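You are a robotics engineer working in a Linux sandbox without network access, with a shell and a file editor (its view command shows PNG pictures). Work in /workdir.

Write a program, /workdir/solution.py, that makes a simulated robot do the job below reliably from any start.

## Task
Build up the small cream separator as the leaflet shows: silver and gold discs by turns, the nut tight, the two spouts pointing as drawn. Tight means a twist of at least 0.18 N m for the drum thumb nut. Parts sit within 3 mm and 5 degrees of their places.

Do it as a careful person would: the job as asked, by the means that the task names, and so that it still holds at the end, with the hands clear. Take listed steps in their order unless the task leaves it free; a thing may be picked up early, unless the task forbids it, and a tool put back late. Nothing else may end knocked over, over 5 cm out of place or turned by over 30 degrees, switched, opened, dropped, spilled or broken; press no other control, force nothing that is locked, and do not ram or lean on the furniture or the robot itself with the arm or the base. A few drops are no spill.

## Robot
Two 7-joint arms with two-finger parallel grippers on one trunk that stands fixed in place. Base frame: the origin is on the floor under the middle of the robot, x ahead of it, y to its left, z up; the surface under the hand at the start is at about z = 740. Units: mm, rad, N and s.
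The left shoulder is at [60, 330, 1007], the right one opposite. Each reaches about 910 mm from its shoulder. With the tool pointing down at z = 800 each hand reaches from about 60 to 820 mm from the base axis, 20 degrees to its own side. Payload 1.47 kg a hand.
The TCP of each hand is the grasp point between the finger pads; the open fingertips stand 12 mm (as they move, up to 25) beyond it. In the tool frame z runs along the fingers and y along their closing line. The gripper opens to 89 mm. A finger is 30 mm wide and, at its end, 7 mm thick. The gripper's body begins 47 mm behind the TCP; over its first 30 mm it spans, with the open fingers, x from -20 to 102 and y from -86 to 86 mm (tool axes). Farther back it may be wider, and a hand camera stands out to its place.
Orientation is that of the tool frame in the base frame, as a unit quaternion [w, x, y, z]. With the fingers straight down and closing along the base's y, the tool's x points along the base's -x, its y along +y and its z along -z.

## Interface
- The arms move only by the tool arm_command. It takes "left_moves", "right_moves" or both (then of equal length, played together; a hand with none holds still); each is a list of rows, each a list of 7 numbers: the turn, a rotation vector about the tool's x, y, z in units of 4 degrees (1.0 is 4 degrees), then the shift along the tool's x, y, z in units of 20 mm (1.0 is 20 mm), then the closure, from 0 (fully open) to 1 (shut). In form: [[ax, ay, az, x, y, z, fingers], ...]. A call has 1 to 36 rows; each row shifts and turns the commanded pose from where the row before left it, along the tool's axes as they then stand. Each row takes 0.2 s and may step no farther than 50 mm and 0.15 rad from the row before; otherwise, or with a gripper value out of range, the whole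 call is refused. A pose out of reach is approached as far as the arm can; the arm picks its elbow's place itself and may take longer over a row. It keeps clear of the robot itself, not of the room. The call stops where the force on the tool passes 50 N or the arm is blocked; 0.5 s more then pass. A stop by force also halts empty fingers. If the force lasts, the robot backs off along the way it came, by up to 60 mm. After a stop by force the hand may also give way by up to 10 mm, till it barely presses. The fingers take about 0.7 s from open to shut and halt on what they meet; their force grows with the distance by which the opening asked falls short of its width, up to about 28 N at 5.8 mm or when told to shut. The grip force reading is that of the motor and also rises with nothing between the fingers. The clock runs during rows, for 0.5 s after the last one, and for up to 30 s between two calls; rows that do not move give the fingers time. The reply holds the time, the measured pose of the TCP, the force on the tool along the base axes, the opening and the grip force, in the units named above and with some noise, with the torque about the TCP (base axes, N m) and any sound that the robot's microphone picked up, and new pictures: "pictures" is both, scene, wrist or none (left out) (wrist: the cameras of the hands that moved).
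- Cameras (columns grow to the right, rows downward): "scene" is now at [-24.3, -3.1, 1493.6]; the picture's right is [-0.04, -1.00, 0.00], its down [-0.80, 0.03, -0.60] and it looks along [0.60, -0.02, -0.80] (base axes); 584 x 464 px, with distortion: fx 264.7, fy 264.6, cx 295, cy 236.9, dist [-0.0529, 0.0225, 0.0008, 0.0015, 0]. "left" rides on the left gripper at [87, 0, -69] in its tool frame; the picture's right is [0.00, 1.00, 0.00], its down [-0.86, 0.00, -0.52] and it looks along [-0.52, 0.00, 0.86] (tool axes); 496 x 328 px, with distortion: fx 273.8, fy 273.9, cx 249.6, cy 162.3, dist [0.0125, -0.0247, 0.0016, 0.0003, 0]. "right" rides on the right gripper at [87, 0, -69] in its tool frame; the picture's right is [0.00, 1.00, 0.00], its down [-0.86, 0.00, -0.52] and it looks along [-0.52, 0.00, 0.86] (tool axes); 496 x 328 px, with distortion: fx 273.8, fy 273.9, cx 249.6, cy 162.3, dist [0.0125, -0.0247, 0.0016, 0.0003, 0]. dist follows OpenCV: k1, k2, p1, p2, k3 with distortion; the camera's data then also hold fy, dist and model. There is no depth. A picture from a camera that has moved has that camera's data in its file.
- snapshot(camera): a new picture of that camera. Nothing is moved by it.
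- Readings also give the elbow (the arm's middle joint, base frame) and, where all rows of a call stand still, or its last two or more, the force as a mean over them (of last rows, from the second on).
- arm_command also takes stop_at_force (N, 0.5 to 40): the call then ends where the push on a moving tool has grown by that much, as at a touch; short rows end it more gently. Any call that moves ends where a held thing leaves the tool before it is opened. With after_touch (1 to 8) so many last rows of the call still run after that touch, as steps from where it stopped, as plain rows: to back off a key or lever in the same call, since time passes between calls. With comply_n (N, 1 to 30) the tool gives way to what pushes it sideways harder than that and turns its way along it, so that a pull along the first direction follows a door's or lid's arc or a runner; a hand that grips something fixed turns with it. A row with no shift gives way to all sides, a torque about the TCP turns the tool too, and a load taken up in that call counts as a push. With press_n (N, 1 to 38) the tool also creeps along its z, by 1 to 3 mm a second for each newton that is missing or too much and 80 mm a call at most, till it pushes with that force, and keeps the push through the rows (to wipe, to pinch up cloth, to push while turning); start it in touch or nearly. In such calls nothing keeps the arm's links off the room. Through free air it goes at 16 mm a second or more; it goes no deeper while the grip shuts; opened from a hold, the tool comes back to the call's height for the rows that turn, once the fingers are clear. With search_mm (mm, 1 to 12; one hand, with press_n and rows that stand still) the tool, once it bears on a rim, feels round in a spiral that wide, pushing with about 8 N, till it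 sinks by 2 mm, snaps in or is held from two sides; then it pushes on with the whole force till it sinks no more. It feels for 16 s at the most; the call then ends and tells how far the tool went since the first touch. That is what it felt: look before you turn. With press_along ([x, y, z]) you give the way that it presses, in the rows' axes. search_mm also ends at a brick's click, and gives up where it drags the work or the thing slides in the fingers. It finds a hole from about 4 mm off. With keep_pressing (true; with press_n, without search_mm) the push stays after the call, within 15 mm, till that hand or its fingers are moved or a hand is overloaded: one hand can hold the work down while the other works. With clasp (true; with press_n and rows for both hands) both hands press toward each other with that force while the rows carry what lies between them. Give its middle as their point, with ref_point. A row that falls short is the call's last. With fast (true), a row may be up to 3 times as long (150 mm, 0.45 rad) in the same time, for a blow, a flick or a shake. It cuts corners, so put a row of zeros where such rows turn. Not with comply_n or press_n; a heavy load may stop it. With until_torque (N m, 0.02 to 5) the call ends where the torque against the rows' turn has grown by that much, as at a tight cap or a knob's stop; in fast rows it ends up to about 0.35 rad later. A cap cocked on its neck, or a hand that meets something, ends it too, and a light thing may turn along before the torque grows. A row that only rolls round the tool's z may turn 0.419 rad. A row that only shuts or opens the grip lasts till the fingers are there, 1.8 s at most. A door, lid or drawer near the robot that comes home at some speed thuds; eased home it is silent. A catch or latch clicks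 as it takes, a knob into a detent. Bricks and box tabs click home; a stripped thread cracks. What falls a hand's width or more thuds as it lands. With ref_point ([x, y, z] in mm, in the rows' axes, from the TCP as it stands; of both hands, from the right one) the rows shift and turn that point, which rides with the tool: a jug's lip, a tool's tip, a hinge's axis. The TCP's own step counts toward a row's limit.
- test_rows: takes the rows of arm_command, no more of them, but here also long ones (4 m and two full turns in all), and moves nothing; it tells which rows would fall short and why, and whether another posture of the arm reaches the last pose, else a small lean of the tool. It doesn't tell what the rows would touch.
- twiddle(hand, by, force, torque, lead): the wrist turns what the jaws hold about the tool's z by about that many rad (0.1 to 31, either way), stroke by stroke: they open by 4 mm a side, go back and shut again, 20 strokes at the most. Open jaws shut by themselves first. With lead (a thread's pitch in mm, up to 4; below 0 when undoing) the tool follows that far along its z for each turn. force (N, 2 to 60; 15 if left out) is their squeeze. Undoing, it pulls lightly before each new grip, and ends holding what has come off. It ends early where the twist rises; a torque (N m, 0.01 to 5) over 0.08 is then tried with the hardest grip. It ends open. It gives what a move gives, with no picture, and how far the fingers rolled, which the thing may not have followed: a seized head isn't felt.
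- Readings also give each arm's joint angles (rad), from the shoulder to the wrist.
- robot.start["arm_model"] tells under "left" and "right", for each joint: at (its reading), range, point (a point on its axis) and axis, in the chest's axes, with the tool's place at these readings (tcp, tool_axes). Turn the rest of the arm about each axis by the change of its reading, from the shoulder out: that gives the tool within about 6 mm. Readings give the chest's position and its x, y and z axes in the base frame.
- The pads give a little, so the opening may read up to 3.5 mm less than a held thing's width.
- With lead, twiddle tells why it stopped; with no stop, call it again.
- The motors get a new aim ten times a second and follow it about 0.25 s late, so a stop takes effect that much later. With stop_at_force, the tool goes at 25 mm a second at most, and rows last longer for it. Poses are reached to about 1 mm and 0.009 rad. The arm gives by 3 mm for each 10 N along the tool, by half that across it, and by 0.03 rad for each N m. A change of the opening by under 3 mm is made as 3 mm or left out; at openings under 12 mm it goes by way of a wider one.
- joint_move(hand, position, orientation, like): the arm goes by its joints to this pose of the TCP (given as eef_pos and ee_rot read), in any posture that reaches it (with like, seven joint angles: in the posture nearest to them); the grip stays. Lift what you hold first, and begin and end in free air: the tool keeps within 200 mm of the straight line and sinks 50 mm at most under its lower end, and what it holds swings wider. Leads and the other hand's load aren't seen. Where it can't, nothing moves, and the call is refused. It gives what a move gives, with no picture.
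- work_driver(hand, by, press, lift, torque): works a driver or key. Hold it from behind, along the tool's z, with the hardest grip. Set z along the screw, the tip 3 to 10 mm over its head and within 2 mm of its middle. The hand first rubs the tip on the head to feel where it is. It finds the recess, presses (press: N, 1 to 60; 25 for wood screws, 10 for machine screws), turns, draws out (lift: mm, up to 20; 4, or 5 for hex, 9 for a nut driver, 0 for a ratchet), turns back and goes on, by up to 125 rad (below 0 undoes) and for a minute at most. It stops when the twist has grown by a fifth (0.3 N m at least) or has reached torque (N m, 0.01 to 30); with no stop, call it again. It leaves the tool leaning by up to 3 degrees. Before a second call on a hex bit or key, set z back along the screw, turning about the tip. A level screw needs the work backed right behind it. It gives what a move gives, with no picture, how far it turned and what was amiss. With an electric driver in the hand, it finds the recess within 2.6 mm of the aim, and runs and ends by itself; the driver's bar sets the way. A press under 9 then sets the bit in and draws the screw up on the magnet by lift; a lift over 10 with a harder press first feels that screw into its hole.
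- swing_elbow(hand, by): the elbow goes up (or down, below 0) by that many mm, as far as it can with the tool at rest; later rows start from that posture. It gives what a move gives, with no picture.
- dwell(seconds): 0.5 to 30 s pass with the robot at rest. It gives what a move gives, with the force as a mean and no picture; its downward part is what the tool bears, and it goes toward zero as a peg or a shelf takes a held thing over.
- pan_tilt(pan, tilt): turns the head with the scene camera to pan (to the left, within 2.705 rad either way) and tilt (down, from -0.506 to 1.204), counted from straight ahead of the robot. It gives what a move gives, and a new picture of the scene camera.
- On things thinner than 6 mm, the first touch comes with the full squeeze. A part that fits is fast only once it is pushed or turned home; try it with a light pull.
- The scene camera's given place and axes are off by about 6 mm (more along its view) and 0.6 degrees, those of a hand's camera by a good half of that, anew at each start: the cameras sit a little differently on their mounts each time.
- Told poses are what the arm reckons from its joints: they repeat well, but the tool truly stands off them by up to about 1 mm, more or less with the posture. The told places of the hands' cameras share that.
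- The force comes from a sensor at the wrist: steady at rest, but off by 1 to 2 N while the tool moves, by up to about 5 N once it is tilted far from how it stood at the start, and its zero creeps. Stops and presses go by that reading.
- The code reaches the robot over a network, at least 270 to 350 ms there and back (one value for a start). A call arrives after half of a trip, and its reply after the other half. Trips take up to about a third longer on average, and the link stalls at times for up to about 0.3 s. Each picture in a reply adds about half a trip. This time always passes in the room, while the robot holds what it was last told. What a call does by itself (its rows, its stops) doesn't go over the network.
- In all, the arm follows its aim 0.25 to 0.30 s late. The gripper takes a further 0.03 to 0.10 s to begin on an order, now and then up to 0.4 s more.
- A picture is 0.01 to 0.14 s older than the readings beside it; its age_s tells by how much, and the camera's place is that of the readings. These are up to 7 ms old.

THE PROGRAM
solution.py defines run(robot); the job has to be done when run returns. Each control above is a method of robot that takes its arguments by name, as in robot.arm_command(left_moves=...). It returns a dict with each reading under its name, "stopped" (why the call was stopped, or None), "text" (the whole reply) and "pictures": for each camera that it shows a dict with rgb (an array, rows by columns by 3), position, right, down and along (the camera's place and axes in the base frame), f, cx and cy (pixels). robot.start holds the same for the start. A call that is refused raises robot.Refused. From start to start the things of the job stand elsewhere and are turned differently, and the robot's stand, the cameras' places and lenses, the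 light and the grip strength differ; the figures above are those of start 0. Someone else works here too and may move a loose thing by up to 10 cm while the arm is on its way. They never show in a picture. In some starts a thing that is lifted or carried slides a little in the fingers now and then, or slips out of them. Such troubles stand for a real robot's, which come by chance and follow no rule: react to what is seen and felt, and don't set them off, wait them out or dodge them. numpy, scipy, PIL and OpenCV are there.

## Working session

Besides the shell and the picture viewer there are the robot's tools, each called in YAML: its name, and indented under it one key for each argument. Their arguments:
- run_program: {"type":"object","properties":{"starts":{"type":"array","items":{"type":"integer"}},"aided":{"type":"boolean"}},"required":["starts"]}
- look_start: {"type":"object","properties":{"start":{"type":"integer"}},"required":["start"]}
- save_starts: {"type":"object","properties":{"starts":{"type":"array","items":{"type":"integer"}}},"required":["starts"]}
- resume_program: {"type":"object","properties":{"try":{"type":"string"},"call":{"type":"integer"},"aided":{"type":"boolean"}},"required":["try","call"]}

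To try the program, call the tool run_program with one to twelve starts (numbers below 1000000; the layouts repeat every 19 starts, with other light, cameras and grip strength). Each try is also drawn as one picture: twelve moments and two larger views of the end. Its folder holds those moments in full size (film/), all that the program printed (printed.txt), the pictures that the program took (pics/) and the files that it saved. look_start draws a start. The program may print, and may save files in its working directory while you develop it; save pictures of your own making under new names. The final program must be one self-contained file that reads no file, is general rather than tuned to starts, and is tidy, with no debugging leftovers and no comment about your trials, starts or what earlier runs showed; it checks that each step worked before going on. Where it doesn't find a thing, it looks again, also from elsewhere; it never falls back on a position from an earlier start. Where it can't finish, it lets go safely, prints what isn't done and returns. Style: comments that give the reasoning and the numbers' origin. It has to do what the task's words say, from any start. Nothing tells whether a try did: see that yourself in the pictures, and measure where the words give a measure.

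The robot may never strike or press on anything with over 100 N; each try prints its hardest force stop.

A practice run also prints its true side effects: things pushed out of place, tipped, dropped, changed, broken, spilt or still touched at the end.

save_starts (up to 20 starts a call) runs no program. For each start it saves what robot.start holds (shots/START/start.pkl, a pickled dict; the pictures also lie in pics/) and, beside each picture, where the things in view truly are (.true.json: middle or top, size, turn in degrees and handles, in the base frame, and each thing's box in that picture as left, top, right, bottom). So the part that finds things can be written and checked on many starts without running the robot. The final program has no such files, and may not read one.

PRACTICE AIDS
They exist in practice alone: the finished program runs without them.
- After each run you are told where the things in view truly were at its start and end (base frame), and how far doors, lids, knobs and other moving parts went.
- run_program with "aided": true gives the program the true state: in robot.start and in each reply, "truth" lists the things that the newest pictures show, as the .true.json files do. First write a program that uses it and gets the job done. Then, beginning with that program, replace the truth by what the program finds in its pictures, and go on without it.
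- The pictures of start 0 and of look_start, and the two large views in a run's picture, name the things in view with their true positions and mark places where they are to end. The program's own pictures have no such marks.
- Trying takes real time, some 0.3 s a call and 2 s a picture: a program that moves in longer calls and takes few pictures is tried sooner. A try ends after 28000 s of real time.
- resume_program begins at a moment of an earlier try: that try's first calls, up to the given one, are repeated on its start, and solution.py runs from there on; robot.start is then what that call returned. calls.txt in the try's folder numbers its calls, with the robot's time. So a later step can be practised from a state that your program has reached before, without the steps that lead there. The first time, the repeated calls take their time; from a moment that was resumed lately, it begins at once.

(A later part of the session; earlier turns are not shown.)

```bash
cd /workdir/dev; cat p0_head.py; cat p1_vision.py | head -420
```

```text
from itertools import product

import cv2
import numpy as np
from scipy import ndimage
from scipy.spatial.transform import Rotation

TABLE = 740.0
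UP = np.array([0.0, 0.0, 1.0])


class Trouble(Exception):
    """A step did not work."""


def wrap(angle, period=360.0):
    return (angle + period / 2) % period - period / 2


def toward(angle):
    """The level unit vector at this compass angle (degrees from +x to +y)."""
    angle = np.radians(angle)
    return np.stack([np.cos(angle), np.sin(angle), 0 * angle], -1)


def turned(points, angles):
    """These points turned about the vertical by each of the angles: one row of points for each."""
    x, y, z = np.asarray(points, float).T[..., None]
    return x * toward(angles)[:, None] + y * toward(angles + 90)[:, None] + z * UP


def bearing(vector):
    return np.degrees(np.arctan2(vector[..., 1], vector[..., 0]))


def unit(vector):
    return vector / np.maximum(np.linalg.norm(vector, axis=-1, keepdims=True), 1e-9)


def tool_axes(pose):
    """Tool axes as columns, for poses (x, y, z, heading, lean, roll).

    At zero angles the fingers point down and the camera side faces +x. A lean
    swings the fingers toward the camera side, about their closing line, so the
    pads stay upright; the heading then turns all of it about the vertical.
    """
    angles = np.asarray(pose, float)[..., 3:] * [1, -1, 1]
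    return Rotation.from_euler("ZYX", angles, degrees=True).as_matrix() * [1, -1, -1]


def pose_of(point, axes, near):
    """The pose with these tool axes, its heading within half a turn of `near`."""
    heading, lean, roll = Rotation.from_matrix(axes * [1, -1, -1]).as_euler("ZYX", degrees=True)
    return np.r_[point, near + wrap(heading - near), -lean, roll]


def raised(pose, by):
    return pose + [0, 0, by, 0, 0, 0]


def finger_reach(gap):
    """How far the fingertips stand beyond the TCP: they swing on 52 mm links."""
    return np.sqrt(52.0 ** 2 - (gap / 2 - 10) ** 2) - 26.7


class Shape:
    """A turned part: its section, and the circles where it shows a crisp edge.

    All are in (radius, height over the foot), measured in close pictures. The
    `lower` circles show well only from close by, from the side or from below.
    """

    CELL = 0.5

    def __init__(self, sections, circles, lower=()):
        corners = np.concatenate(sections)
        self.radius, self.height = corners.max(0)
        self.circles, self.lower = list(circles), list(lower)
        self.solid = np.zeros((int(self.height / self.CELL) + 3, int(self.radius / self.CELL) + 3), np.uint8)
        for section in sections:
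            cv2.fillPoly(self.solid, [np.round(np.array(section) / self.CELL).astype(np.int32)], 1)
        self.hull = turned(np.insert(corners, 1, 0, axis=1), np.arange(0, 360, 15.0)).reshape(-1, 3)
        # Cylinders (radius, top) that cover the part; steps of up to 4 mm in height stand in for a cone.
        columns = np.nonzero(self.solid.any(0))[0][::-1]
        tops = np.array([np.nonzero(self.solid[:, column:].any(1))[0][-1] * self.CELL for column in columns])
        last = np.nonzero(np.diff(np.r_[tops // 4, -1]))[0]
        self.steps = np.c_[columns[np.r_[0, last[:-1] + 1]] * self.CELL, tops[last]]

    def contains(self, local):
        row = np.round(local[..., 2] / self.CELL).astype(int)
        column = np.round(np.hypot(local[..., 0], local[..., 1]) / self.CELL).astype(int)
        rows, columns = self.solid.shape
        return (row >= 0) & (self.solid[np.clip(row, 0, rows - 1), np.minimum(column, columns - 1)] > 0)

    def outline(self, spacing, whole):
        """Points about `spacing` mm apart on the circles, their tangents and circle numbers."""
        points, tangents, numbers = [], [], []
        for number, (radius, height) in enumerate(self.circles + self.lower * whole):
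            count = int(np.clip(2 * np.pi * radius / spacing, 16, 120))
            angles = (np.arange(count) + 0.5) * 360.0 / count
            points.append(radius * toward(angles) + height * UP)
            tangents.append(toward(angles + 90))
            numbers.append(np.full(count, number))
        return np.concatenate(points), np.concatenate(tangents), np.concatenate(numbers)

    def skin(self):
        """Points spread over the faces that look up."""
        radii = np.linspace(0, self.radius - 1.5, 12)[2:]
        columns = self.solid[:, np.round(radii / self.CELL).astype(int)]
        tops = (columns * np.arange(len(columns))[:, None]).max(0) * self.CELL
        points = radii[:, None, None] * toward(np.arange(0, 360, 15.0)) + tops[:, None, None] * UP
        return points[columns.any(0)].reshape(-1, 3)


def ring(inner, outer, low, high):
    return [(inner, low), (outer, low), (outer, high), (inner, high)]


def spout(bore):
    return Shape([ring(53.3, 56.6, 8, 38), ring(bore, 53.3, 0, 9), ring(bore, bore + 3.1, 0, 20)],
                 [(56.6, 38), (53.3, 38), (bore + 3.1, 20), (bore, 20)], [(56.6, 8), (bore, 0)])


DISC = Shape([[(7.5, 15), (12.5, 15), (27, 0), (28, 0), (28, 1.5), (13, 16.5), (7.5, 16.5)]],
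             [(28, 1.5), (13, 16.5), (7.5, 16.5)], [(13, 11.5), (8, 13)])
SHAPES = {
    "stand": Shape([ring(53.8, 57.8, 88, 112),
                    [(0, 0), (44, 0), (36, 25), (36, 60), (57.8, 78), (57.8, 90), (0, 90)],
                    ring(0, 14.8, 88, 95), ring(0, 4.5, 93, 105)],
                   [(57.8, 112), (53.8, 112), (14.8, 95)]),
    "tank": Shape([[(0, 0), (53.3, 0), (57, 11), (82.2, 40), (82.2, 94.5), (79.2, 94.5), (79.2, 41), (54, 13), (0, 13)],
                   ring(0, 5.5, 10, 86), ring(0, 11.8, 86, 107)],
                  [(82.2, 94.5), (79.2, 94.5), (11.8, 107)], [(53.3, 0)]),
    "milk": spout(37.4),
    "cream": spout(31.5),
    "chamber": Shape([ring(53.3, 56.6, 8, 45), ring(4.7, 53.3, 0, 19), ring(27.7, 30.8, 19, 27)],
                     [(56.6, 45), (53.3, 45), (30.8, 27), (27.7, 27), (4.7, 19)], [(56.6, 8), (4.7, 0)]),
    "hood": Shape([[(31, 0), (33.8, 0), (33.8, 31.5), (16, 49), (16, 59.5), (7.5, 59.5), (7.5, 50), (31, 30)]],
                  [(33.8, 31.5), (16, 59.5), (7.5, 59.5)], [(33.8, 0), (31, 0), (16, 49)]),
    "base": Shape([[(0, 0), (33.8, 0), (33.8, 7), (24, 7.4), (13, 19), (13, 21), (7, 21), (7, 67),
                    (6, 68.5), (6, 77), (5.1, 77.8), (0, 77.8)]],
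                  [(33.8, 7), (24, 7.4), (13, 21), (5.1, 77.8)], [(33.8, 0)]),
    "top": Shape([[(7.5, 15), (12.5, 15), (27.3, 0), (28.3, 0), (28.3, 1.5), (13, 17), (11.2, 17),
                   (11.2, 26.8), (7.5, 26.8)]],
                 [(28.3, 1.5), (11.2, 26.8), (7.5, 26.8)], [(13, 11.5), (8, 13)]),
    "silver": DISC,
    "gold": DISC,
    "float": Shape([ring(0, 24.6, 0, 10), ring(0, 6.7, 10, 24)], [(24.6, 10), (6.7, 24)], [(24.6, 0)]),
    "nut": Shape([ring(6, 13.1, 0, 13)], [(13.1, 13), (6, 13)], [(13.1, 0), (6, 0)]),
}
NAMES = {"base": "drum base", "silver": "silver disc", "gold": "gold disc", "top": "top disc", "hood": "drum hood",
         "nut": "thumb nut", "milk": "milk spout", "cream": "cream spout", "chamber": "float chamber",
         "float": "float", "tank": "milk tank"}

# Hue (degrees), least saturation and least brightness of the coloured parts; the others are grey or white.
TINTS = {"stand": (-15, 16, 0.3, 0.15), "cream": (28, 65, 0.42, 0.15), "gold": (31, 65, 0.45, 0.25),
         "nut": (24, 68, 0.3, 0.2), "top": (200, 240, 0.25, 0.15), "float": (10, 28, 0.52, 0.55),
         "chamber": (90, 170, 0.19, 0.15), "mat": (65, 175, 0.11, 0.1)}


def tinted(kind, rgb):
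    """Which pixels have the colour of this kind of part, or of the mat."""
    hue, saturation, value = np.moveaxis(cv2.cvtColor(rgb / np.float32(255), cv2.COLOR_RGB2HSV), -1, 0)
    if kind not in TINTS:
        return (saturation < 0.36) & (value > 0.2) & ~(tinted("mat", rgb) & (value < 0.56))
    low, high, vivid, bright = TINTS[kind]
    return ((hue - low) % 360 < high - low) & (saturation > vivid) & (value > bright)


class Body:
    """A part at a place: the middle of its foot, its axes and, where it matters, its turn.

    Glare and blur make a part look up to 0.3 mm larger or smaller. That is its
    swell, which would otherwise be taken for a change of distance.
    """

    def __init__(self, kind, foot, axes=np.eye(3), yaw=None, swell=0.0):
        self.kind, self.shape = kind, SHAPES[kind]
        self.foot, self.axes, self.yaw, self.swell = np.array(foot, float), axes, yaw, swell
        self.merit = 0.0

    def shifted(self, step, pivot=0.0):
        """Moved by step[:3], and tipped by step[3:5] (rad, own x and y) about its axis point `pivot` mm up."""
        axes = self.axes @ Rotation.from_rotvec([step[3], step[4], 0]).as_matrix()
        return Body(self.kind, self.at(pivot) + step[:3] - pivot * axes[:, 2], axes, self.yaw, self.swell)

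    def at(self, height):
        return self.foot + height * self.axes[:, 2]

    def middle(self):
        return self.at(self.shape.height / 2)

    def lowest(self):
        return self.world(self.shape.hull)[:, 2].min()

    def world(self, local):
        return local @ self.axes.T + self.foot

    def tip_angle(self):
        return np.degrees(np.arccos(np.clip(self.axes[2, 2], -1, 1)))

    def hides(self, points, eye):
        """Which points lie behind this part. The first 2 mm are spared for its own edges."""
        local, way = (points - self.foot) @ self.axes, unit(eye - points) @ self.axes
        way[abs(way) < 1e-6] = 1e-6
        reach = self.shape.radius
        ends = (np.array([[-reach, -reach, 0], [reach, reach, self.shape.height]])[:, None] - local) / way
        enter, leave = np.maximum(ends.min(0).max(1), 2.0), ends.max(0).min(1)
        hidden = leave > enter
        if hidden.any():
            steps = enter[hidden, None] + np.arange(0, (leave - enter).max(), 1.5)
            hidden[hidden] = self.shape.contains(local[hidden, None] + way[hidden, None] * steps[..., None]).any(1)
        return hidden


class View:
    """A picture with its camera. `mount` corrects the told camera: shift and turn in its own axes."""

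    def __init__(self, picture, mount=np.zeros(6), tool=None, gap=None):
        self.picture, self.tool, self.gap = picture, tool, gap
        self.rgb = np.asarray(picture["rgb"], np.float32)
        self.focal = np.array([picture["f"], picture.get("fy", picture["f"])])
        self.centre = np.array([picture["cx"], picture["cy"]])
        self.dist = np.array(picture.get("dist", np.zeros(5)), float)
        left, _, right = np.linalg.svd(np.array([picture["right"], picture["down"], picture["along"]], float))
        self.told = left @ right
        self.remount(mount)
        self.clear, self.edge_field = self.finger_free(), None

    def remount(self, mount):
        self.eye = np.array(self.picture["position"], float) + mount[:3] @ self.told
        self.axes = Rotation.from_rotvec(mount[3:]).as_matrix().T @ self.told

    def project(self, points):
        local = (points - self.eye) @ self.axes.T
        flat = np.clip(local[..., :2] / np.maximum(local[..., 2:], 1.0), -1.6, 1.6)
        x, y = flat[..., 0], flat[..., 1]
        k1, k2, p1, p2, k3 = self.dist
        r2 = x * x + y * y
        gain = 1 + r2 * (k1 + r2 * (k2 + r2 * k3))
        bent = np.stack([x * gain + 2 * p1 * x * y + p2 * (r2 + 2 * x * x),
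                         y * gain + p1 * (r2 + 2 * y * y) + 2 * p2 * x * y], -1)
        return bent * self.focal + self.centre

    def on_level(self, pixels, height):
        """Where the rays through these pixels meet the level plane at this height."""
        flat = ((np.asarray(pixels, float) - self.centre) / self.focal).reshape(-1, 1, 2)
        flat = cv2.undistortPoints(flat, np.eye(3), self.dist).reshape(-1, 2)
        rays = np.c_[flat, np.ones(len(flat))] @ self.axes
        return self.eye + rays * ((height - self.eye[2]) / np.minimum(rays[:, 2], -1e-3))[:, None]

    def finger_free(self):
        """The pixels that neither the picture's border nor the hand's own fingers spoil."""
        clear = np.zeros(self.rgb.shape[:2], np.uint8)
        clear[3:-3, 3:-3] = 1
        if self.tool is not None:
            tip, axes = finger_reach(self.gap), tool_axes(self.tool)
            # Pad, back plate and link, each as (half width, inner y, outer y, from z, to z) and 1 mm oversize.
            for wide, inner, outer, low, high in ((16, -1, 8, 1, -40), (11, 0, 14, -9, -40), (16, -2, 20, -36, -62)):
                for side in (-1, 1):
                    box = np.array([(x, side * (self.gap / 2 + y), tip + z)
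                                    for x in (-wide, wide) for y in (inner, outer) for z in (low, high)])
                    corners = np.round(self.project(box @ axes.T + self.tool[:3])).astype(np.int32)
                    cv2.fillConvexPoly(clear, cv2.convexHull(corners), 0)
        return clear

    def sample(self, image, pixels, method=cv2.INTER_LINEAR):
        """The image's values at a two-dimensional array of pixel places; zero outside it."""
        return cv2.remap(image, pixels.astype(np.float32), None, method)

    def shows(self, points, blockers=()):
        seen = self.sample(self.clear, self.project(points)[None], cv2.INTER_NEAREST)[0] > 0
        for body in blockers:
            if seen.any():
                seen[seen] = ~body.hides(points[seen], self.eye)
        return seen

    def normals(self, points, tangents):
        along = unit(self.project(points + 0.1 * tangents) - self.project(points))
        return np.stack([along[..., 1], -along[..., 0]], -1)

    def edges(self, points, tangents, window):
        """The colour edge within `window` pixels across each curve point: place, normal, strength."""
        pixels, normals = self.project(points), self.normals(points, tangents)
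        offsets = np.arange(-window - 1.5, window + 1.51, 0.25)
        strip = self.sample(self.rgb, pixels[:, None] + normals[:, None] * offsets[:, None], cv2.INTER_CUBIC)
        slope = 4 * np.linalg.norm(ndimage.gaussian_filter1d(strip, 2, axis=1, order=1, mode="nearest"), axis=2)
        before, here, after = slope[:, :-2], slope[:, 1:-1], slope[:, 2:]
        # A near weak edge beats a far strong one, as most parts have edges a few pixels apart.
        merit = np.where((here > before) & (here >= after) & (abs(offsets[1:-1]) <= window),
                         np.sqrt(here) * np.exp(-(offsets[1:-1] / window) ** 2), 0)
        pick = np.arange(len(points)), merit.argmax(1)
        bend = np.minimum(before[pick] - 2 * here[pick] + after[pick], -1e-6)
        offset = offsets[1:-1][pick[1]] + 0.125 * np.clip((before[pick] - after[pick]) / bend, -2, 2)
        return pixels + normals * offset[:, None], normals, np.where(merit[pick] > 0, here[pick], 0)

    def alignment(self, points, tangents, shifts=np.zeros((1, 3))):
        """For each shift of these curve points: 1 on a strong edge that runs their way, -1 across one."""
        if self.edge_field is None:
            self.edge_field = edge_field(self.rgb)
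        x, y = self.normals(points, tangents).T
        found = self.sample(self.edge_field, self.project(points + shifts[:, None]))
        return found[..., 0] * (x * x - y * y) + found[..., 1] * 2 * x * y

    def scale(self, point):
        """Millimetres per pixel at this point."""
        return np.linalg.norm(point - self.eye) / self.focal[0]


def edge_field(rgb, blur=0.8):
    """Doubling the angle makes light-to-dark and dark-to-light edges alike; 4 levels a pixel count half."""
    smooth = cv2.GaussianBlur(rgb, (0, 0), blur)
    across, down = cv2.Sobel(smooth, -1, 1, 0, scale=1 / 8), cv2.Sobel(smooth, -1, 0, 1, scale=1 / 8)
    xx, yy, xy = (product @ np.ones(3, np.float32) for product in (across * across, down * down, across * down))
    size = np.sqrt(xx + yy)
    return np.dstack([xx - yy, 2 * xy]) / ((size + 4.0) * (size + 1e-3))[..., None]


FIXED = 1e-4
STANDING = (2, 2, 0.5, FIXED, FIXED, 0.3)
TIPPED = (2, 2, 1, 0.04, 0.04, 0.1)


def solve(misses, values, spread, scale):
    """Two rounds of robust Gauss-Newton; `spread` is how far each value is expected to be from zero."""
    for _ in range(2):
        miss = misses(values)
        slopes = np.stack([misses(values + 1e-3 * probe) - miss for probe in np.diag(spread)], 1) * 1e3
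        weights = 1 / (1 + (miss / scale) ** 2)
        normal = slopes.T @ (slopes * weights[:, None]) + np.eye(len(values))
        values = values - spread * np.linalg.solve(normal, slopes.T @ (miss * weights) + values / spread)
    return values


def visible_outline(view, body, blockers=()):
    """The outline points that this view shows (own axes), their tangents, circles and share of the whole."""
    sight = view.eye - body.foot
    whole = bool(np.linalg.norm(sight) < 165 or unit(sight) @ body.axes[:, 2] < 0.55)
    points, tangents, numbers = body.shape.outline(3 * view.scale(body.at(body.shape.height)), whole)
    seen = view.shows(body.world(points), [body, *blockers])
    points = points + body.swell * np.cross(tangents, UP)
    return points[seen], tangents[seen], numbers[seen], seen.sum() / (numbers < len(body.shape.circles)).sum()


def grid(reach, step):
    """Level shifts within `reach` mm."""
    line = np.arange(-np.ceil(reach / step), np.ceil(reach / step) + 1) * step
    shifts = np.stack(np.meshgrid(line, line, [0.0]), -1).reshape(-1, 3)
    return shifts[np.linalg.norm(shifts, axis=1) <= reach + step / 2]


def match(view, body, blockers=()):
    """The share of the visible outline that lies within 0.8 pixels of an edge running its way."""
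    points, tangents, numbers, share = visible_outline(view, body, blockers)
    if share < 0.15:
        return 0.0
    points, tangents = body.world(points), tangents @ body.axes.T
    found, normals, strength = view.edges(points, tangents, 1.5)
    hit = ((strength > 3) & (abs(((found - view.project(points)) * normals).sum(1)) < 0.8)
           & (view.alignment(points, tangents)[0] > 0.15))
    counts = np.bincount(numbers)
    weights = np.minimum(counts, 12)
    return float((np.bincount(numbers, hit) / np.maximum(counts, 1) * weights).sum() / weights.sum())


def sighted(view, body, window, blockers=()):
    """The visible outline points, their outward directions, the edges found near them and their weighted normals."""
    points, tangents, _, _ = visible_outline(view, body, blockers)
    if len(points) < 12:
        return None
    found, normals, strength = view.edges(body.world(points), tangents @ body.axes.T, window)
    return points, np.cross(tangents, UP), found, normals * (strength / (strength + 6))[:, None]


def fit(views, body, spread, blockers=(), pivot=0.0, windows=(2.0, 1.4, 1.2)):
    """Refine a body's place on the pictures' edges. `spread`: the doubt in x, y, z, both tips (rad) and swell."""
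    def placed(step):
        moved = body.shifted(step, pivot)
        moved.swell += step[5]
        return moved

    step = np.zeros(6)
    for window in windows:
        sights = [(view, *sight) for view in views if (sight := sighted(view, placed(step), window, blockers))]

        def misses(trial, swell=step[5]):
            moved = placed(trial)
            return np.concatenate([((view.project(moved.world(points + (trial[5] - swell) * outward)) - found)
                                    * normals).sum(1) for view, points, outward, found, normals in sights])

        if sights:
            step = solve(misses, step, np.array(spread), window / 4)
    return placed(step)


def locate(view, body, shifts, spread, blockers=(), tries=3, pivot=0.0):
    """Try these shifts of a body, refine the best few that lie well apart, and keep the one that matches best."""
    points, tangents, _, _ = visible_outline(view, body, blockers)
    best = body.shifted(np.zeros(5))
    if len(points) < 12:
        return best
    thinned = slice(None, None, 1 + len(points) // 160)
    votes = view.alignment(body.world(points[thinned]), tangents[thinned] @ body.axes.T, shifts).mean(1)
    for _ in range(tries):
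        shift = shifts[votes.argmax()]
        found = fit([view], body.shifted(np.r_[shift, 0, 0]), spread, blockers, pivot=pivot)
        found.merit = match(view, found, blockers)
        best = max(best, found, key=lambda one: one.merit)
        votes[np.linalg.norm(shifts - shift, axis=1) < 2.5] = -1
        if best.merit > 0.85 or votes.max() < 0:
            break
    return best


def calibrate(views, stand):
    """The camera's true seat on the hand, and the stand's place, from several views of the stand.

    The seat is off by some 4 mm and 0.4 degrees. Each view may also be off by
    0.3 mm of its own, because the tool stands a little off its told pose.
    """
    guesses = []
    for view in views:
        depths = np.arange(-12, 12.1, 2)[:, None, None] * unit(stand.at(105) - view.eye)
        guesses.append(locate(view, stand, (grid(14, 1.2) + depths).reshape(-1, 3), (2, 2, 2, FIXED, FIXED, FIXED)))
    spread = np.r_[[4.0] * 3, [0.007] * 3, 30, 30, 1.0, [0.3] * 3 * len(views)]
    values = np.zeros(len(spread))

    def placed(trial):
        for view in views:
            view.remount(trial[:6])
        return [stand.shifted(np.r_[trial[6:9] + own, 0, 0]) for own in trial[9:].reshape(-1, 3)]

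    for scale in (5.0, 1.0, 0.4, 0.4):
        sights = [sighted(view, guess, 1.5) for view, guess in zip(views, guesses)]
        if None in sights:
            break

        def misses(trial):
            return np.concatenate([((view.project(body.world(points)) - found) * normals).sum(1)
                                   for view, body, (points, _, found, normals) in zip(views, placed(trial), sights)])

        values = solve(misses, values, spread, scale)
        guesses = placed(values)
    quality = min(match(view, guess) for view, guess in zip(views, guesses))
    return values[:6], stand.shifted(np.r_[values[6:9], 0, 0]), quality


def colouring(view, body, blockers=()):
    """The share of the body's visible faces that has its colour."""
    points = body.world(body.shape.skin())
    points = points[view.shows(points, [body, *blockers] if body.tip_angle() < 20 else blockers)]
    if len(points) < 15:
        return 0.0
    return float(tinted(body.kind, view.sample(view.rgb, view.project(points)[None])).mean())


class Plan:
    """A picture redrawn as a plan of a level plane, where every level circle is round."""

    def __init__(self, view, low, high):
        self.view = view
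        self.cell = max(1.3 * view.scale(np.r_[np.clip(view.eye[:2], low, high), TABLE]), 1.2)
        self.places = np.stack(np.meshgrid(*(np.arange(a, b, self.cell) for a, b in zip(low, high))), -1)
        self.levels, self.rings = {}, {}

    def level(self, height):
        """Colours and edge directions on the plane at this height, to the nearest 2 mm."""
        height = 2 * round(height / 2)
        if height not in self.levels:
            pixels = self.view.project(np.dstack([self.places, np.full(self.places.shape[:2], height)]))
            rgb = self.view.sample(self.view.rgb, pixels)
            clear = self.view.sample(self.view.clear, pixels, cv2.INTER_NEAREST)[..., None]
            self.levels[height] = rgb * clear, edge_field(rgb, 0.6) * clear
        return self.levels[height]

    def offsets(self, radius):
        line = np.arange(-int(radius / self.cell) - 2, int(radius / self.cell) + 3) * self.cell
        x, y = np.meshgrid(line.astype(np.float32), line.astype(np.float32))
        return np.hypot(x, y), np.arctan2(y, x)

    @staticmethod
    def gather(image, kernel):
        return cv2.filter2D(np.ascontiguousarray(image, np.float32), -1, kernel, borderType=cv2.BORDER_CONSTANT)
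```

```bash
cd /workdir/dev; sed -n 420,700p p1_vision.py
```

```text
        return cv2.filter2D(np.ascontiguousarray(image, np.float32), -1, kernel, borderType=cv2.BORDER_CONSTANT)

    def ring_votes(self, radius, height):
        """For each place, how much of a circle round it lies on edges that run its way."""
        if (radius, height) not in self.rings:
            distance, angle = self.offsets(radius)
            band = np.maximum(1 - abs(distance - radius) / self.cell, 0)
            field = self.level(height)[1] / band.sum()
            self.rings[radius, height] = (self.gather(field[..., 0], band * np.cos(2 * angle))
                                          + self.gather(field[..., 1], band * np.sin(2 * angle)))
        return self.rings[radius, height]

    def candidates(self, kind, floor, count):
        """The likeliest places for a part of this kind that stands at the height `floor`."""
        shape = SHAPES[kind]
        radius, height = shape.circles[0]
        distance = self.offsets(radius)[0]
        band = ((distance < radius) & (distance > 0.6 * radius)).astype(np.float32)
        colour = self.gather(tinted(kind, self.level(floor + height)[0]), band / band.sum())
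        if colour.max() < 0.25:
            return []
        votes = np.mean([self.ring_votes(radius, floor + height) for radius, height in shape.circles], 0)
        votes = votes * np.minimum(colour, 0.6)
        peaks = (votes == ndimage.maximum_filter(votes, int(16 / self.cell) + 1)) & (votes > 0.1)
        order = np.argsort(-votes[peaks])[:count]
        return [Body(kind, np.r_[place, floor]) for place in self.places[peaks][order]]


# The heights of the peg board, of a disc that rests on its peg's shoulder, and of the floor of the stand's cup.
BOARD, PEG_SHOULDER, CUP = TABLE + 12, TABLE + 22, TABLE + 90
ON_PEGS = ("silver", "gold", "top")
# The leaflet's steps, each with the height over the table at which the part's foot comes to rest.
STEPS = [("base", 95.0), ("silver", 105.5), ("gold", 110.3), ("silver", 115.0), ("gold", 119.8), ("silver", 124.5),
         ("top", 129.3), ("hood", 103.0), ("nut", 163.0), ("milk", 104.0), ("cream", 134.0), ("chamber", 164.0),
         ("float", 183.0), ("tank", 201.0)]
# The leaflet's top view draws the spouts at these angles from the crank.
TROUGHS = {"milk": 135.0, "cream": -135.0}
PERIODS = {"base": 90.0, "milk": 360.0, "cream": 360.0}


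def detect(view, kinds, low=(150, -850), high=(1100, 650)):
    """The upright parts of these kinds that a picture shows in an area, each with its merit."""
    rows, columns = view.clear.shape
    corners = view.on_level([(0, 0), (columns, 0), (0, rows), (columns, rows)], TABLE)[:, :2]
    low, high = np.maximum(low, corners.min(0) - 40), np.minimum(high, corners.max(0) + 40)
    if (high - low).min() < 20:
        return []
    plan, found = Plan(view, low, high), []
    for kind in kinds:
        for floor in (PEG_SHOULDER, TABLE) if kind in ON_PEGS else (TABLE,):
            for guess in plan.candidates(kind, floor, 5 if kind in ON_PEGS + ('nut',) else 2):
                wide = guess.shape.radius > 50
                body = locate(view, guess, grid(9 if wide else 2, 1.0), STANDING, tries=1 + 2 * wide)
                body.merit *= min(1.0, colouring(view, body) / 0.75) * min(1.0, 0.5 + visible_outline(view, body)[3])
                if body.merit > 0.4:
                    body.swell = 0.0
                    found.append(body)
    return found


def attitudes(count):
    """Axes for a part: upright, upside down, and spread evenly in between along a golden-angle spiral."""
    tips = np.arccos(np.linspace(1, -1, count))
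    return Rotation.from_euler("ZY", np.c_[2.4 * np.arange(count), tips]).as_matrix()


def strays(view, kind, known, floor):
    """Points over this floor where the picture has a patch of this kind's colour and size that no known body explains."""
    shape, mask = SHAPES[kind], (tinted(kind, view.rgb) * view.clear).astype(np.float32)
    level = floor + min(shape.radius, shape.height) / 2
    for body in known:
        if (body.middle() - view.eye) @ view.axes[2] > 100:
            cover = np.zeros(mask.shape, np.uint8)
            corners = np.round(view.project(body.world(body.shape.hull))).astype(np.int32)
            cv2.fillConvexPoly(cover, cv2.convexHull(corners), 1)
            if body.kind != "stand" and (mask * cover).sum() > 0.3 * cover.sum():
                mask[cover > 0] = 0
    size = shape.radius / view.scale(view.on_level(view.centre, level)[0])
    patches = cv2.GaussianBlur(mask, (0, 0), 0.5 * size) - 0.8 * cv2.GaussianBlur(mask, (0, 0), 1.2 * size)
    peaks = (patches == ndimage.maximum_filter(patches, int(1.5 * size))) & (patches > 0.17)
    if not peaks.any():
        return []
    return view.on_level(np.argwhere(peaks)[np.argsort(-patches[peaks]), ::-1], level)


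def tumbled(view, kind, point, floor, blockers):
    """The best few fits of a part that lies anyhow on this floor near a point. Attitudes are tried 8 degrees apart."""
    shape, scale, voted = SHAPES[kind], view.scale(point), []
    shifts, ray = grid(0.45 * shape.radius + 4, 1.5 * scale), unit(view.eye - point)
    for axes in attitudes(650):
        body = Body(kind, point - shape.height / 2 * axes[:, 2], axes)
        body.foot += (floor + 3 - body.lowest()) / ray[2] * ray
        points, tangents, _, _ = visible_outline(view, body)
        if len(points) > 20:
            thinned = slice(None, None, 1 + len(points) // 90)
            votes = view.alignment(body.world(points[thinned]), tangents[thinned] @ axes.T, shifts).mean(1)
            body.foot += shifts[votes.argmax()]
            voted.append((votes.max(), body))
    found = []
    for _, body in sorted(voted, key=lambda pair: -pair[0]):
        if len(found) < 8 and all(body.axes[:, 2] @ other.axes[:, 2] < 0.95 for other in found):
            found.append(body)
    return sorted((judged([view], body, blockers) for body in found), key=lambda body: -body.merit)[:4]


def judged(views, body, blockers):
    """The body fitted to these pictures in any attitude, with its merit by edges and colour."""
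    body = fit(views, body, (2, 2, 2, 0.08, 0.08, 0.1), blockers, body.shape.height / 2, (3.0, 2.0, 1.4, 1.2))
    body.merit = np.mean([match(view, body, blockers) * min(1.0, colouring(view, body, blockers) / 0.6) for view in views])
    return body


def triangulate(views, guess, floor, blockers):
    """The part near a guess that suits all these pictures: each one's fits slide along its sight to suit the others."""
    best = judged(views, guess, blockers)
    for view in views:
        point = (best if best.merit > 0.45 else guess).middle()
        for body in tumbled(view, guess.kind, point, floor, blockers):
            shifts, votes = np.arange(-25.0, 50)[:, None] * unit(view.eye - body.middle()), 0
            for other in views:
                points, tangents, _, _ = visible_outline(other, body, blockers)
                if len(points) > 12:
                    votes = votes + other.alignment(body.world(points), tangents @ body.axes.T, shifts).mean(1)
            body = judged(views, body.shifted(np.r_[shifts[np.argmax(votes)], 0, 0]), blockers)
            best = max(best, body, key=lambda one: one.merit)
    return best


def footprint(body):
    """Upright cylinders (x, y, radius, top) that cover a part."""
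    foot, shape = body.foot, body.shape
    if body.tip_angle() > 10:
        hull, middle = body.world(shape.hull), body.middle()[:2]
        return np.array([(*middle, np.linalg.norm(hull[:, :2] - middle, axis=1).max(), hull[:, 2].max())])
    cylinders = [(*foot[:2], radius, foot[2] + top) for radius, top in shape.steps]
    if body.kind in TROUGHS and body.yaw is not None:
        cylinders += [(*(foot + out * toward(body.yaw))[:2], 13, foot[2] + 24) for out in range(62, 118, 11)]
    if body.kind == "stand" and body.yaw is not None:
        # The plate's corners, the crank's hub and the handle.
        parts = np.array([(x, y, 26, 13) for x in (-33, 33) for y in (-43, 43)]
                         + [(x, 0, 17, 82) for x in (66, 84)] + [(x, 0, 15, 35) for x in (108, 122, 136)], float)
        middles = foot + turned(parts[:, :3] * [1, 1, 0], np.array([body.yaw]))[0]
        cylinders += list(np.c_[middles[:, :2], parts[:, 2], foot[2] + parts[:, 3]])
    return np.array(cylinders)


def overlap(one, other):
    """Whether two standing parts would take up the same room."""
    a, b = footprint(one)[:, None], footprint(other)
    return bool((np.linalg.norm(a[..., :2] - b[:, :2], axis=2) < a[..., 2] + b[:, 2] - 6).any())


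def trough_direction(view, body):
    """Where a spout's trough points, or None if not most of it shows.

    The trough is 22 mm wide and reaches out to 123 mm; its top falls from 24 to
    18 mm. Its colour finds it, and its long top edges then give the direction.
    """
    def strip(angles, across, below):
        way, side = toward(angles)[:, None, None], toward(angles + 90)[:, None, None]
        out = np.arange(66.0, 119, 4)[:, None]
        local = out * way + np.array(across)[:, None, None] * side + (30.2 - 0.1 * out - below) * UP
        return (body.foot + local @ Rotation.align_vectors([body.axes[:, 2]], [UP])[0].as_matrix().T).reshape(-1, 3)

    def coloured(points):
        seen = view.shows(points, [body])
        return (tinted(body.kind, view.sample(view.rgb, view.project(points)[None]))[0] & seen).reshape(len(angles), -1)

    angles = np.arange(0.0, 360, 2)
    flanks = coloured(strip(angles, (-22, 22), 4)).mean(1)
    shares = coloured(strip(angles, (-9, -3, 3, 9), 4)).mean(1) - 0.8 * flanks
    if shares.max() < 0.6:
        return None
    angles = angles[shares.argmax()] + np.arange(-5, 5.1, 0.25)
    points = strip(angles, (-11.2, -8, 8, 11.2), 0)
    tangents = np.repeat(toward(angles) - 0.1 * UP, len(points) // len(angles), axis=0)
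    votes = (view.alignment(points, tangents)[0] * view.shows(points, [body])).reshape(len(angles), -1)
    return wrap(angles[ndimage.gaussian_filter1d(votes.mean(1), 3).argmax()])


def crank_direction(views, stand):
    """Where the crank points: the foot plate's edges (108 by 128 mm) give the line, the black hub the end."""
    angles, line = np.arange(0, 360, 0.5), np.linspace(-0.9, 0.9, 12)
    plate = [(54 * end, 64 * along, 8) for end in (-1, 1) for along in line]
    plate += [(54 * along, 64 * end, 8) for end in (-1, 1) for along in line]
    edges = stand.foot + turned(plate, angles).reshape(-1, 3)
    tangents = turned([(0, 1, 0)] * 24 + [(1, 0, 0)] * 24, angles).reshape(-1, 3)
    hub = stand.foot + turned([(x, y, 76) for x in (72, 82, 92) for y in (-7, 0, 7)], angles).reshape(-1, 3)
    votes = np.zeros(len(angles))
    for view in views:
        dark = (view.sample(view.rgb, view.project(hub)[None])[0].max(1) < 75) & view.shows(hub)
        straight = np.concatenate([view.alignment(points, way)[0] * view.shows(points, [stand])
                                   for points, way in zip(np.split(edges, 4), np.split(tangents, 4))])
        dark = ndimage.uniform_filter1d(dark.reshape(len(angles), -1).mean(1), 60, mode="wrap")
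        votes += straight.reshape(len(angles), -1).mean(1) + 0.3 * dark
    return wrap(angles[ndimage.gaussian_filter1d(votes, 2, mode="wrap").argmax()])


def socket_direction(view, base, blockers=()):
    """The turn of the drum base's square socket, and how plainly it shows.

    Four red marks on the side of the flange stand over the socket's flats.
    """
    angles = np.arange(0.0, 360, 1)
    points = base.world(turned([(34.3, 0, height) for height in (1.5, 3, 4.5)], angles).reshape(-1, 3))
    red, green, _ = view.sample(view.rgb, view.project(points)[None])[0].T
    facing = (unit(view.eye - points) * unit((points - base.foot) * [1, 1, 0])).sum(1) > 0.12
    seen = (facing & view.shows(points, blockers)).reshape(360, -1).all(1)
    redness = ((red - green) / (red + green + 30)).reshape(360, -1).mean(1)
    peaks = ndimage.gaussian_filter1d(redness, 1.5, mode="wrap") - ndimage.median_filter(redness, 25, mode="wrap")
    peaks = (peaks * seen).reshape(4, 90).sum(0)
    return float(peaks.argmax()), peaks.max()


def find_leaflet(view):
    """The middle of the leaflet's lower edge and the direction in which it leans back, or None.

    It is an A3 sheet that leans by 27 degrees: paper inside its outline, mat below and beside it.
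    """
    hue, saturation, value = np.moveaxis(cv2.cvtColor(view.rgb / 255, cv2.COLOR_RGB2HSV), -1, 0)
    mat = (hue > 70) & (hue < 190) & (saturation > 0.12)
    if not mat.any():
        return None
    bright = value > 1.4 * np.median(value[mat & (saturation >= np.median(saturation[mat]))])
    paper, mat = bright & (saturation < 0.35), mat & ~bright
    maps = [cv2.GaussianBlur(mask.astype(np.float32), (0, 0), 1.0) for mask in (paper, mat)]

    def sheet(pairs):
        return [(0.454 * up, along, 0.891 * up) for along, up in pairs]

    row = np.linspace(-195, 195, 14)
    inside = sheet([(along, 10) for along in row] + [(end * 202, up) for end in (-1, 1) for up in (25, 60, 95, 130)])
    outside = [(-14, along, 0) for along in row] + sheet([(end * 224, up) for end in (-1, 1) for up in (5, 20, 35, 50)])
    best = (0.0, np.array([750.0, -100.0, TABLE]), 0.0)
    for reach, step, swing, turn in ((480, 12, 40, 4), (15, 3, 5, 1)):
        places = best[1] + grid(reach, step)
        for angle in best[2] + np.arange(-swing, swing + 1, turn):
            both = [view.sample(image, view.project(places[:, None] + turned(points, np.array([angle]))))
                    for image, points in zip(maps, (inside, outside))]
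            votes = (both[0] * both[1]).mean(1)
            if votes.max() > best[0]:
                best = (votes.max(), places[votes.argmax()], angle)
    return best[1:] if best[0] > 0.35 else None
```

```bash
cd /workdir/dev; cat p2_motion.py
```

```text
OPEN = 89.0
CAMERA = np.array([87.0, 0.0, -69.0])
SIGHT = np.array([-0.518, 0.0, 0.8555])
FINGER_BALLS = 6


def between(way, step, turn):
    """Poses along the legs of `way`, at most `step` mm and `turn` degrees apart, without the first."""
    poses = []
    for start, end in zip(way[:-1], way[1:]):
        change = end - start
        count = int(np.ceil(max(np.linalg.norm(change[:3]) / step, abs(change[3:]).sum() / turn, 1e-6)))
        poses.extend(start + change * (k + 1) / count for k in range(count))
    return np.array(poses)


def hand_balls(gap):
    """Balls (x, y, z, radius in tool axes) that cover the hand; the first FINGER_BALLS are its fingers."""
    tip, half = finger_reach(gap), gap / 2
    pairs = [(10, half + 3.5, tip - 5, 6), (-10, half + 3.5, tip - 5, 6), (0, half + 6, tip - 22, 15),
             (0, half + 8, tip - 45, 14), (0, 40 + 0.42 * gap, -45 - 0.27 * gap, 13),
             (0, 27, -72, 29), (0, 18, -115, 38)]
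    singles = [(0, 0, -72, 28), (0, 0, -160, 44), (0, 0, -205, 45), (0, 0, -250, 52),
               (93, 0, -83, 23), (60, 0, -105, 10)]
    return np.array([(x, side * y, z, r) for x, y, z, r in pairs for side in (-1, 1)] + singles, float)


class Hand:
    """One arm: where it can go, and the calls that move it."""

    def __init__(self, link, name):
        self.link, self.name = link, name
        self.side = 1 if name == "left" else -1
        start = link.robot.start
        self.shoulder = (np.array(start["chest position"], float)
                         + np.array(start["arm_model"][name]["point"][0]) @ np.array(start["chest axes"]))
        self.mount = np.zeros(6)
        self.opening, self.load, self.transfer = OPEN, None, None
        self.aim = self.pose()

    def read(self, what):
        return np.array(self.link.last[f"{self.name}_{what}"], float)

    def pose(self):
        point = self.read("eef_pos")
        axes = Rotation.from_quat(np.roll(self.read("ee_rot"), -1)).as_matrix()
        return pose_of(point, axes, self.outward(point) + self.side * np.degrees(self.read("joint angles")[6]))

    def gap(self):
        return float(self.read("finger_gap"))

    def outward(self, point):
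        """The heading straight away from the shoulder, where the last joint is in mid range."""
        return bearing(point[..., :3] - self.shoulder)

    def posture(self, poses):
        """Wrist, elbow, the wrist's bend and the last joint's turn, with the elbow up.

        From arm_model: the wrist lies 247 mm behind the TCP and 76 mm off the
        tool's axis, the upper arm is 298 mm long, the forearm 351 mm, and the
        forearm's own axis dips by 12.75 degrees from that line.
        """
        axes = tool_axes(poses)
        along, behind = axes[..., 2], poses[:, :3] - 247 * axes[..., 2]
        forearm = unit(behind - self.shoulder)
        for _ in range(3):
            across = forearm - along * (forearm * along).sum(1, keepdims=True)
            wrists = behind - 76 * unit(across)
            span = wrists - self.shoulder
            length = np.clip(np.linalg.norm(span, axis=1), 100, 648)
            dip = (np.arcsin(unit(span)[:, 2])
                   - np.arccos((length ** 2 + 351 ** 2 - 298 ** 2) / (2 * 351 * length)))[:, None]
            level = toward(bearing(span))
            elbows = wrists - 351 * (level * np.cos(dip) + UP * np.sin(dip))
            forearm = level * np.cos(dip - 0.2225) + UP * np.sin(dip - 0.2225)
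        turn = np.degrees(np.arccos(np.clip((unit(across) * axes[..., 0]).sum(1), -1, 1)))
        return wrists, elbows, np.degrees(np.arccos(np.clip((forearm * along).sum(1), -1, 1))), turn

    def slack(self, poses, passing=False):
        """How many mm of reach are left; negative where a pose is not to be used.

        Shoulder to wrist spans 180 to 648 mm and the last joint 175 degrees each
        way. The ends are shunned, and so is the far side of the table, where the
        other arm waits. A straight wrist may flip over, so it is only passed through.
        """
        wrists, _, bend, turn = self.posture(poses)
        span = np.linalg.norm(wrists - self.shoulder, axis=1)
        limits = [640 - span, span - 235, 3 * (150 - abs(poses[:, 3] - self.outward(poses))),
                  380 + self.side * poses[:, 1]]
        return np.minimum.reduce(limits if passing else limits + [3 * (150 - turn), 3.4 * (bend - 14.5), 3 * (135 - bend)])

    def balls(self, poses, gap):
        """Middles and radii of balls that cover the hand and the forearm."""
        local = hand_balls(gap)
        middles = poses[:, None, :3] + np.einsum("nij,kj->nki", tool_axes(poses), local[:, :3])
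        wrists, elbows = self.posture(poses)[:2]
        forearm = wrists[:, None] + (elbows - wrists)[:, None] * np.array([0, 0.2, 0.4, 0.6])[:, None]
        return np.concatenate([middles, forearm], 1), np.r_[local[:, 3], np.full(4, 55.0)]

    def command(self, poses, **options):
        """Send rows through these poses. True if nothing stopped them or kept them short."""
        closure = float(np.clip(1 - self.opening / OPEN, 0, 1))
        chain = np.vstack([self.aim, poses])
        axes = tool_axes(chain)
        turns = Rotation.from_matrix(axes[:-1].transpose(0, 2, 1) @ axes[1:]).as_rotvec(degrees=True)
        shifts = np.einsum("nji,nj->ni", axes[:-1], np.diff(chain[:, :3], axis=0))
        rows = np.c_[turns / 4, shifts / 20, np.full(len(turns), closure)].tolist()
        for first in range(0, len(rows), 36):
            now = {key: value for key, value in options.items() if key != "pictures" or first + 36 >= len(rows)}
            reply = self.link.call("arm_command", **{f"{self.name}_moves": rows[first:first + 36]}, **now)
            if reply["stopped"] or "out of reach" in reply["text"]:
                self.aim = self.pose()
                return False
        # The joints stick by up to half a millimetre, so a reading corrects the aim only in part.
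        drift = self.pose() - chain[-1]
        drift[3] = wrap(drift[3])
        self.aim = chain[-1] + (drift if "press_n" in options or "comply_n" in options else 0.25 * drift)
        return True

    def move(self, *way, step=35.0, settle=2, **options):
        """Go through these poses. Still rows at the end let the arm catch up with its aim."""
        poses = between([self.aim, *way], step, 7.5)
        return self.command(np.vstack([poses] + [poses[-1]] * settle), **options)

    def must_move(self, *way, **options):
        if not self.move(*way, **options):
            raise Trouble(f"the {self.name} hand stopped short ({self.link.last['stopped'] or 'out of reach'})")

    def set_opening(self, opening, **options):
        self.opening = float(np.clip(opening, 0, OPEN))
        self.command(np.array([self.aim] * 2), **options)

    def holding(self):
        """Whether the fingers still stand on a part, short of the opening asked."""
        return self.load is not None and self.gap() > self.opening + 2.5

    def carried(self, pose):
        """The held part, were the tool at this pose."""
        axes = tool_axes(pose)
        yaw = None if self.load.yaw is None else wrap(self.load.yaw + pose[3])
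        return Body(self.load.kind, pose[:3] + axes @ self.load.foot, axes @ self.load.axes, yaw, self.load.swell)

    def hold(self, body, pose):
        """Note that this body rides with the tool, which stands at this pose."""
        axes = tool_axes(pose)
        yaw = None if body.yaw is None else body.yaw - pose[3]
        self.load = Body(body.kind, (body.foot - pose[:3]) @ axes, axes.T @ body.axes, yaw, body.swell)

    def view(self):
        """What the hand's camera sees: the last reply's picture if there is one, else a new one."""
        pictures = self.link.last.get("pictures") or {}
        if self.name not in pictures:
            pictures = self.link.call("snapshot", camera=self.name)["pictures"]
        return View(pictures[self.name], self.mount, self.pose(), self.gap())

    def sighting(self, point, distance, heading, lean):
        """The pose whose camera looks straight at a point from this far."""
        pose = np.r_[0, 0, 0, heading, lean, 0.0]
        pose[:3] = point - tool_axes(pose) @ (CAMERA + distance * SIGHT)
        return pose

    def home(self):
        """Beside the work and 300 mm over the table, out of the other arm's way."""
        return np.r_[self.shoulder[:2] + (280, self.side * 230), TABLE + 330, self.side * 40, 0, 0]

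    def wound_up(self):
        """Whether the arm has drifted far from the elbow-up posture on which all reach is reckoned."""
        joints = np.degrees(self.read("joint angles"))
        strayed = np.linalg.norm(self.read("elbow") - self.posture(self.aim[None])[1][0])
        return strayed > 90 or abs(joints[0] + self.side * self.outward(self.aim)) > 75 or abs(joints[4]) > 100

    def unwind(self, pose):
        """Go there by the joints, into the posture with the elbow up and the last joint centred."""
        angle = -self.side * np.radians(self.outward(pose))
        swing = self.side * np.radians(pose[3] - self.outward(pose))
        quaternion = np.roll(Rotation.from_matrix(tool_axes(pose)).as_quat(), 1)
        self.link.call("joint_move", hand=self.name, position=pose[:3].tolist(), orientation=quaternion.tolist(),
                       like=[angle, 0.0, 0.0, 2.0, 0.0, 1.2, swing])
        self.aim = self.pose()


class Link:
    """The robot, and the newest of each of its readings."""

    def __init__(self, robot):
        self.robot, self.last = robot, dict(robot.start)

    def call(self, control, **arguments):
        try:
            reply = getattr(self.robot, control)(**arguments)
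        except self.robot.Refused as refusal:
            raise Trouble(f"{control} was refused ({refusal})") from refusal
        self.last = {**self.last, "pictures": {}, **reply}
        return reply
```

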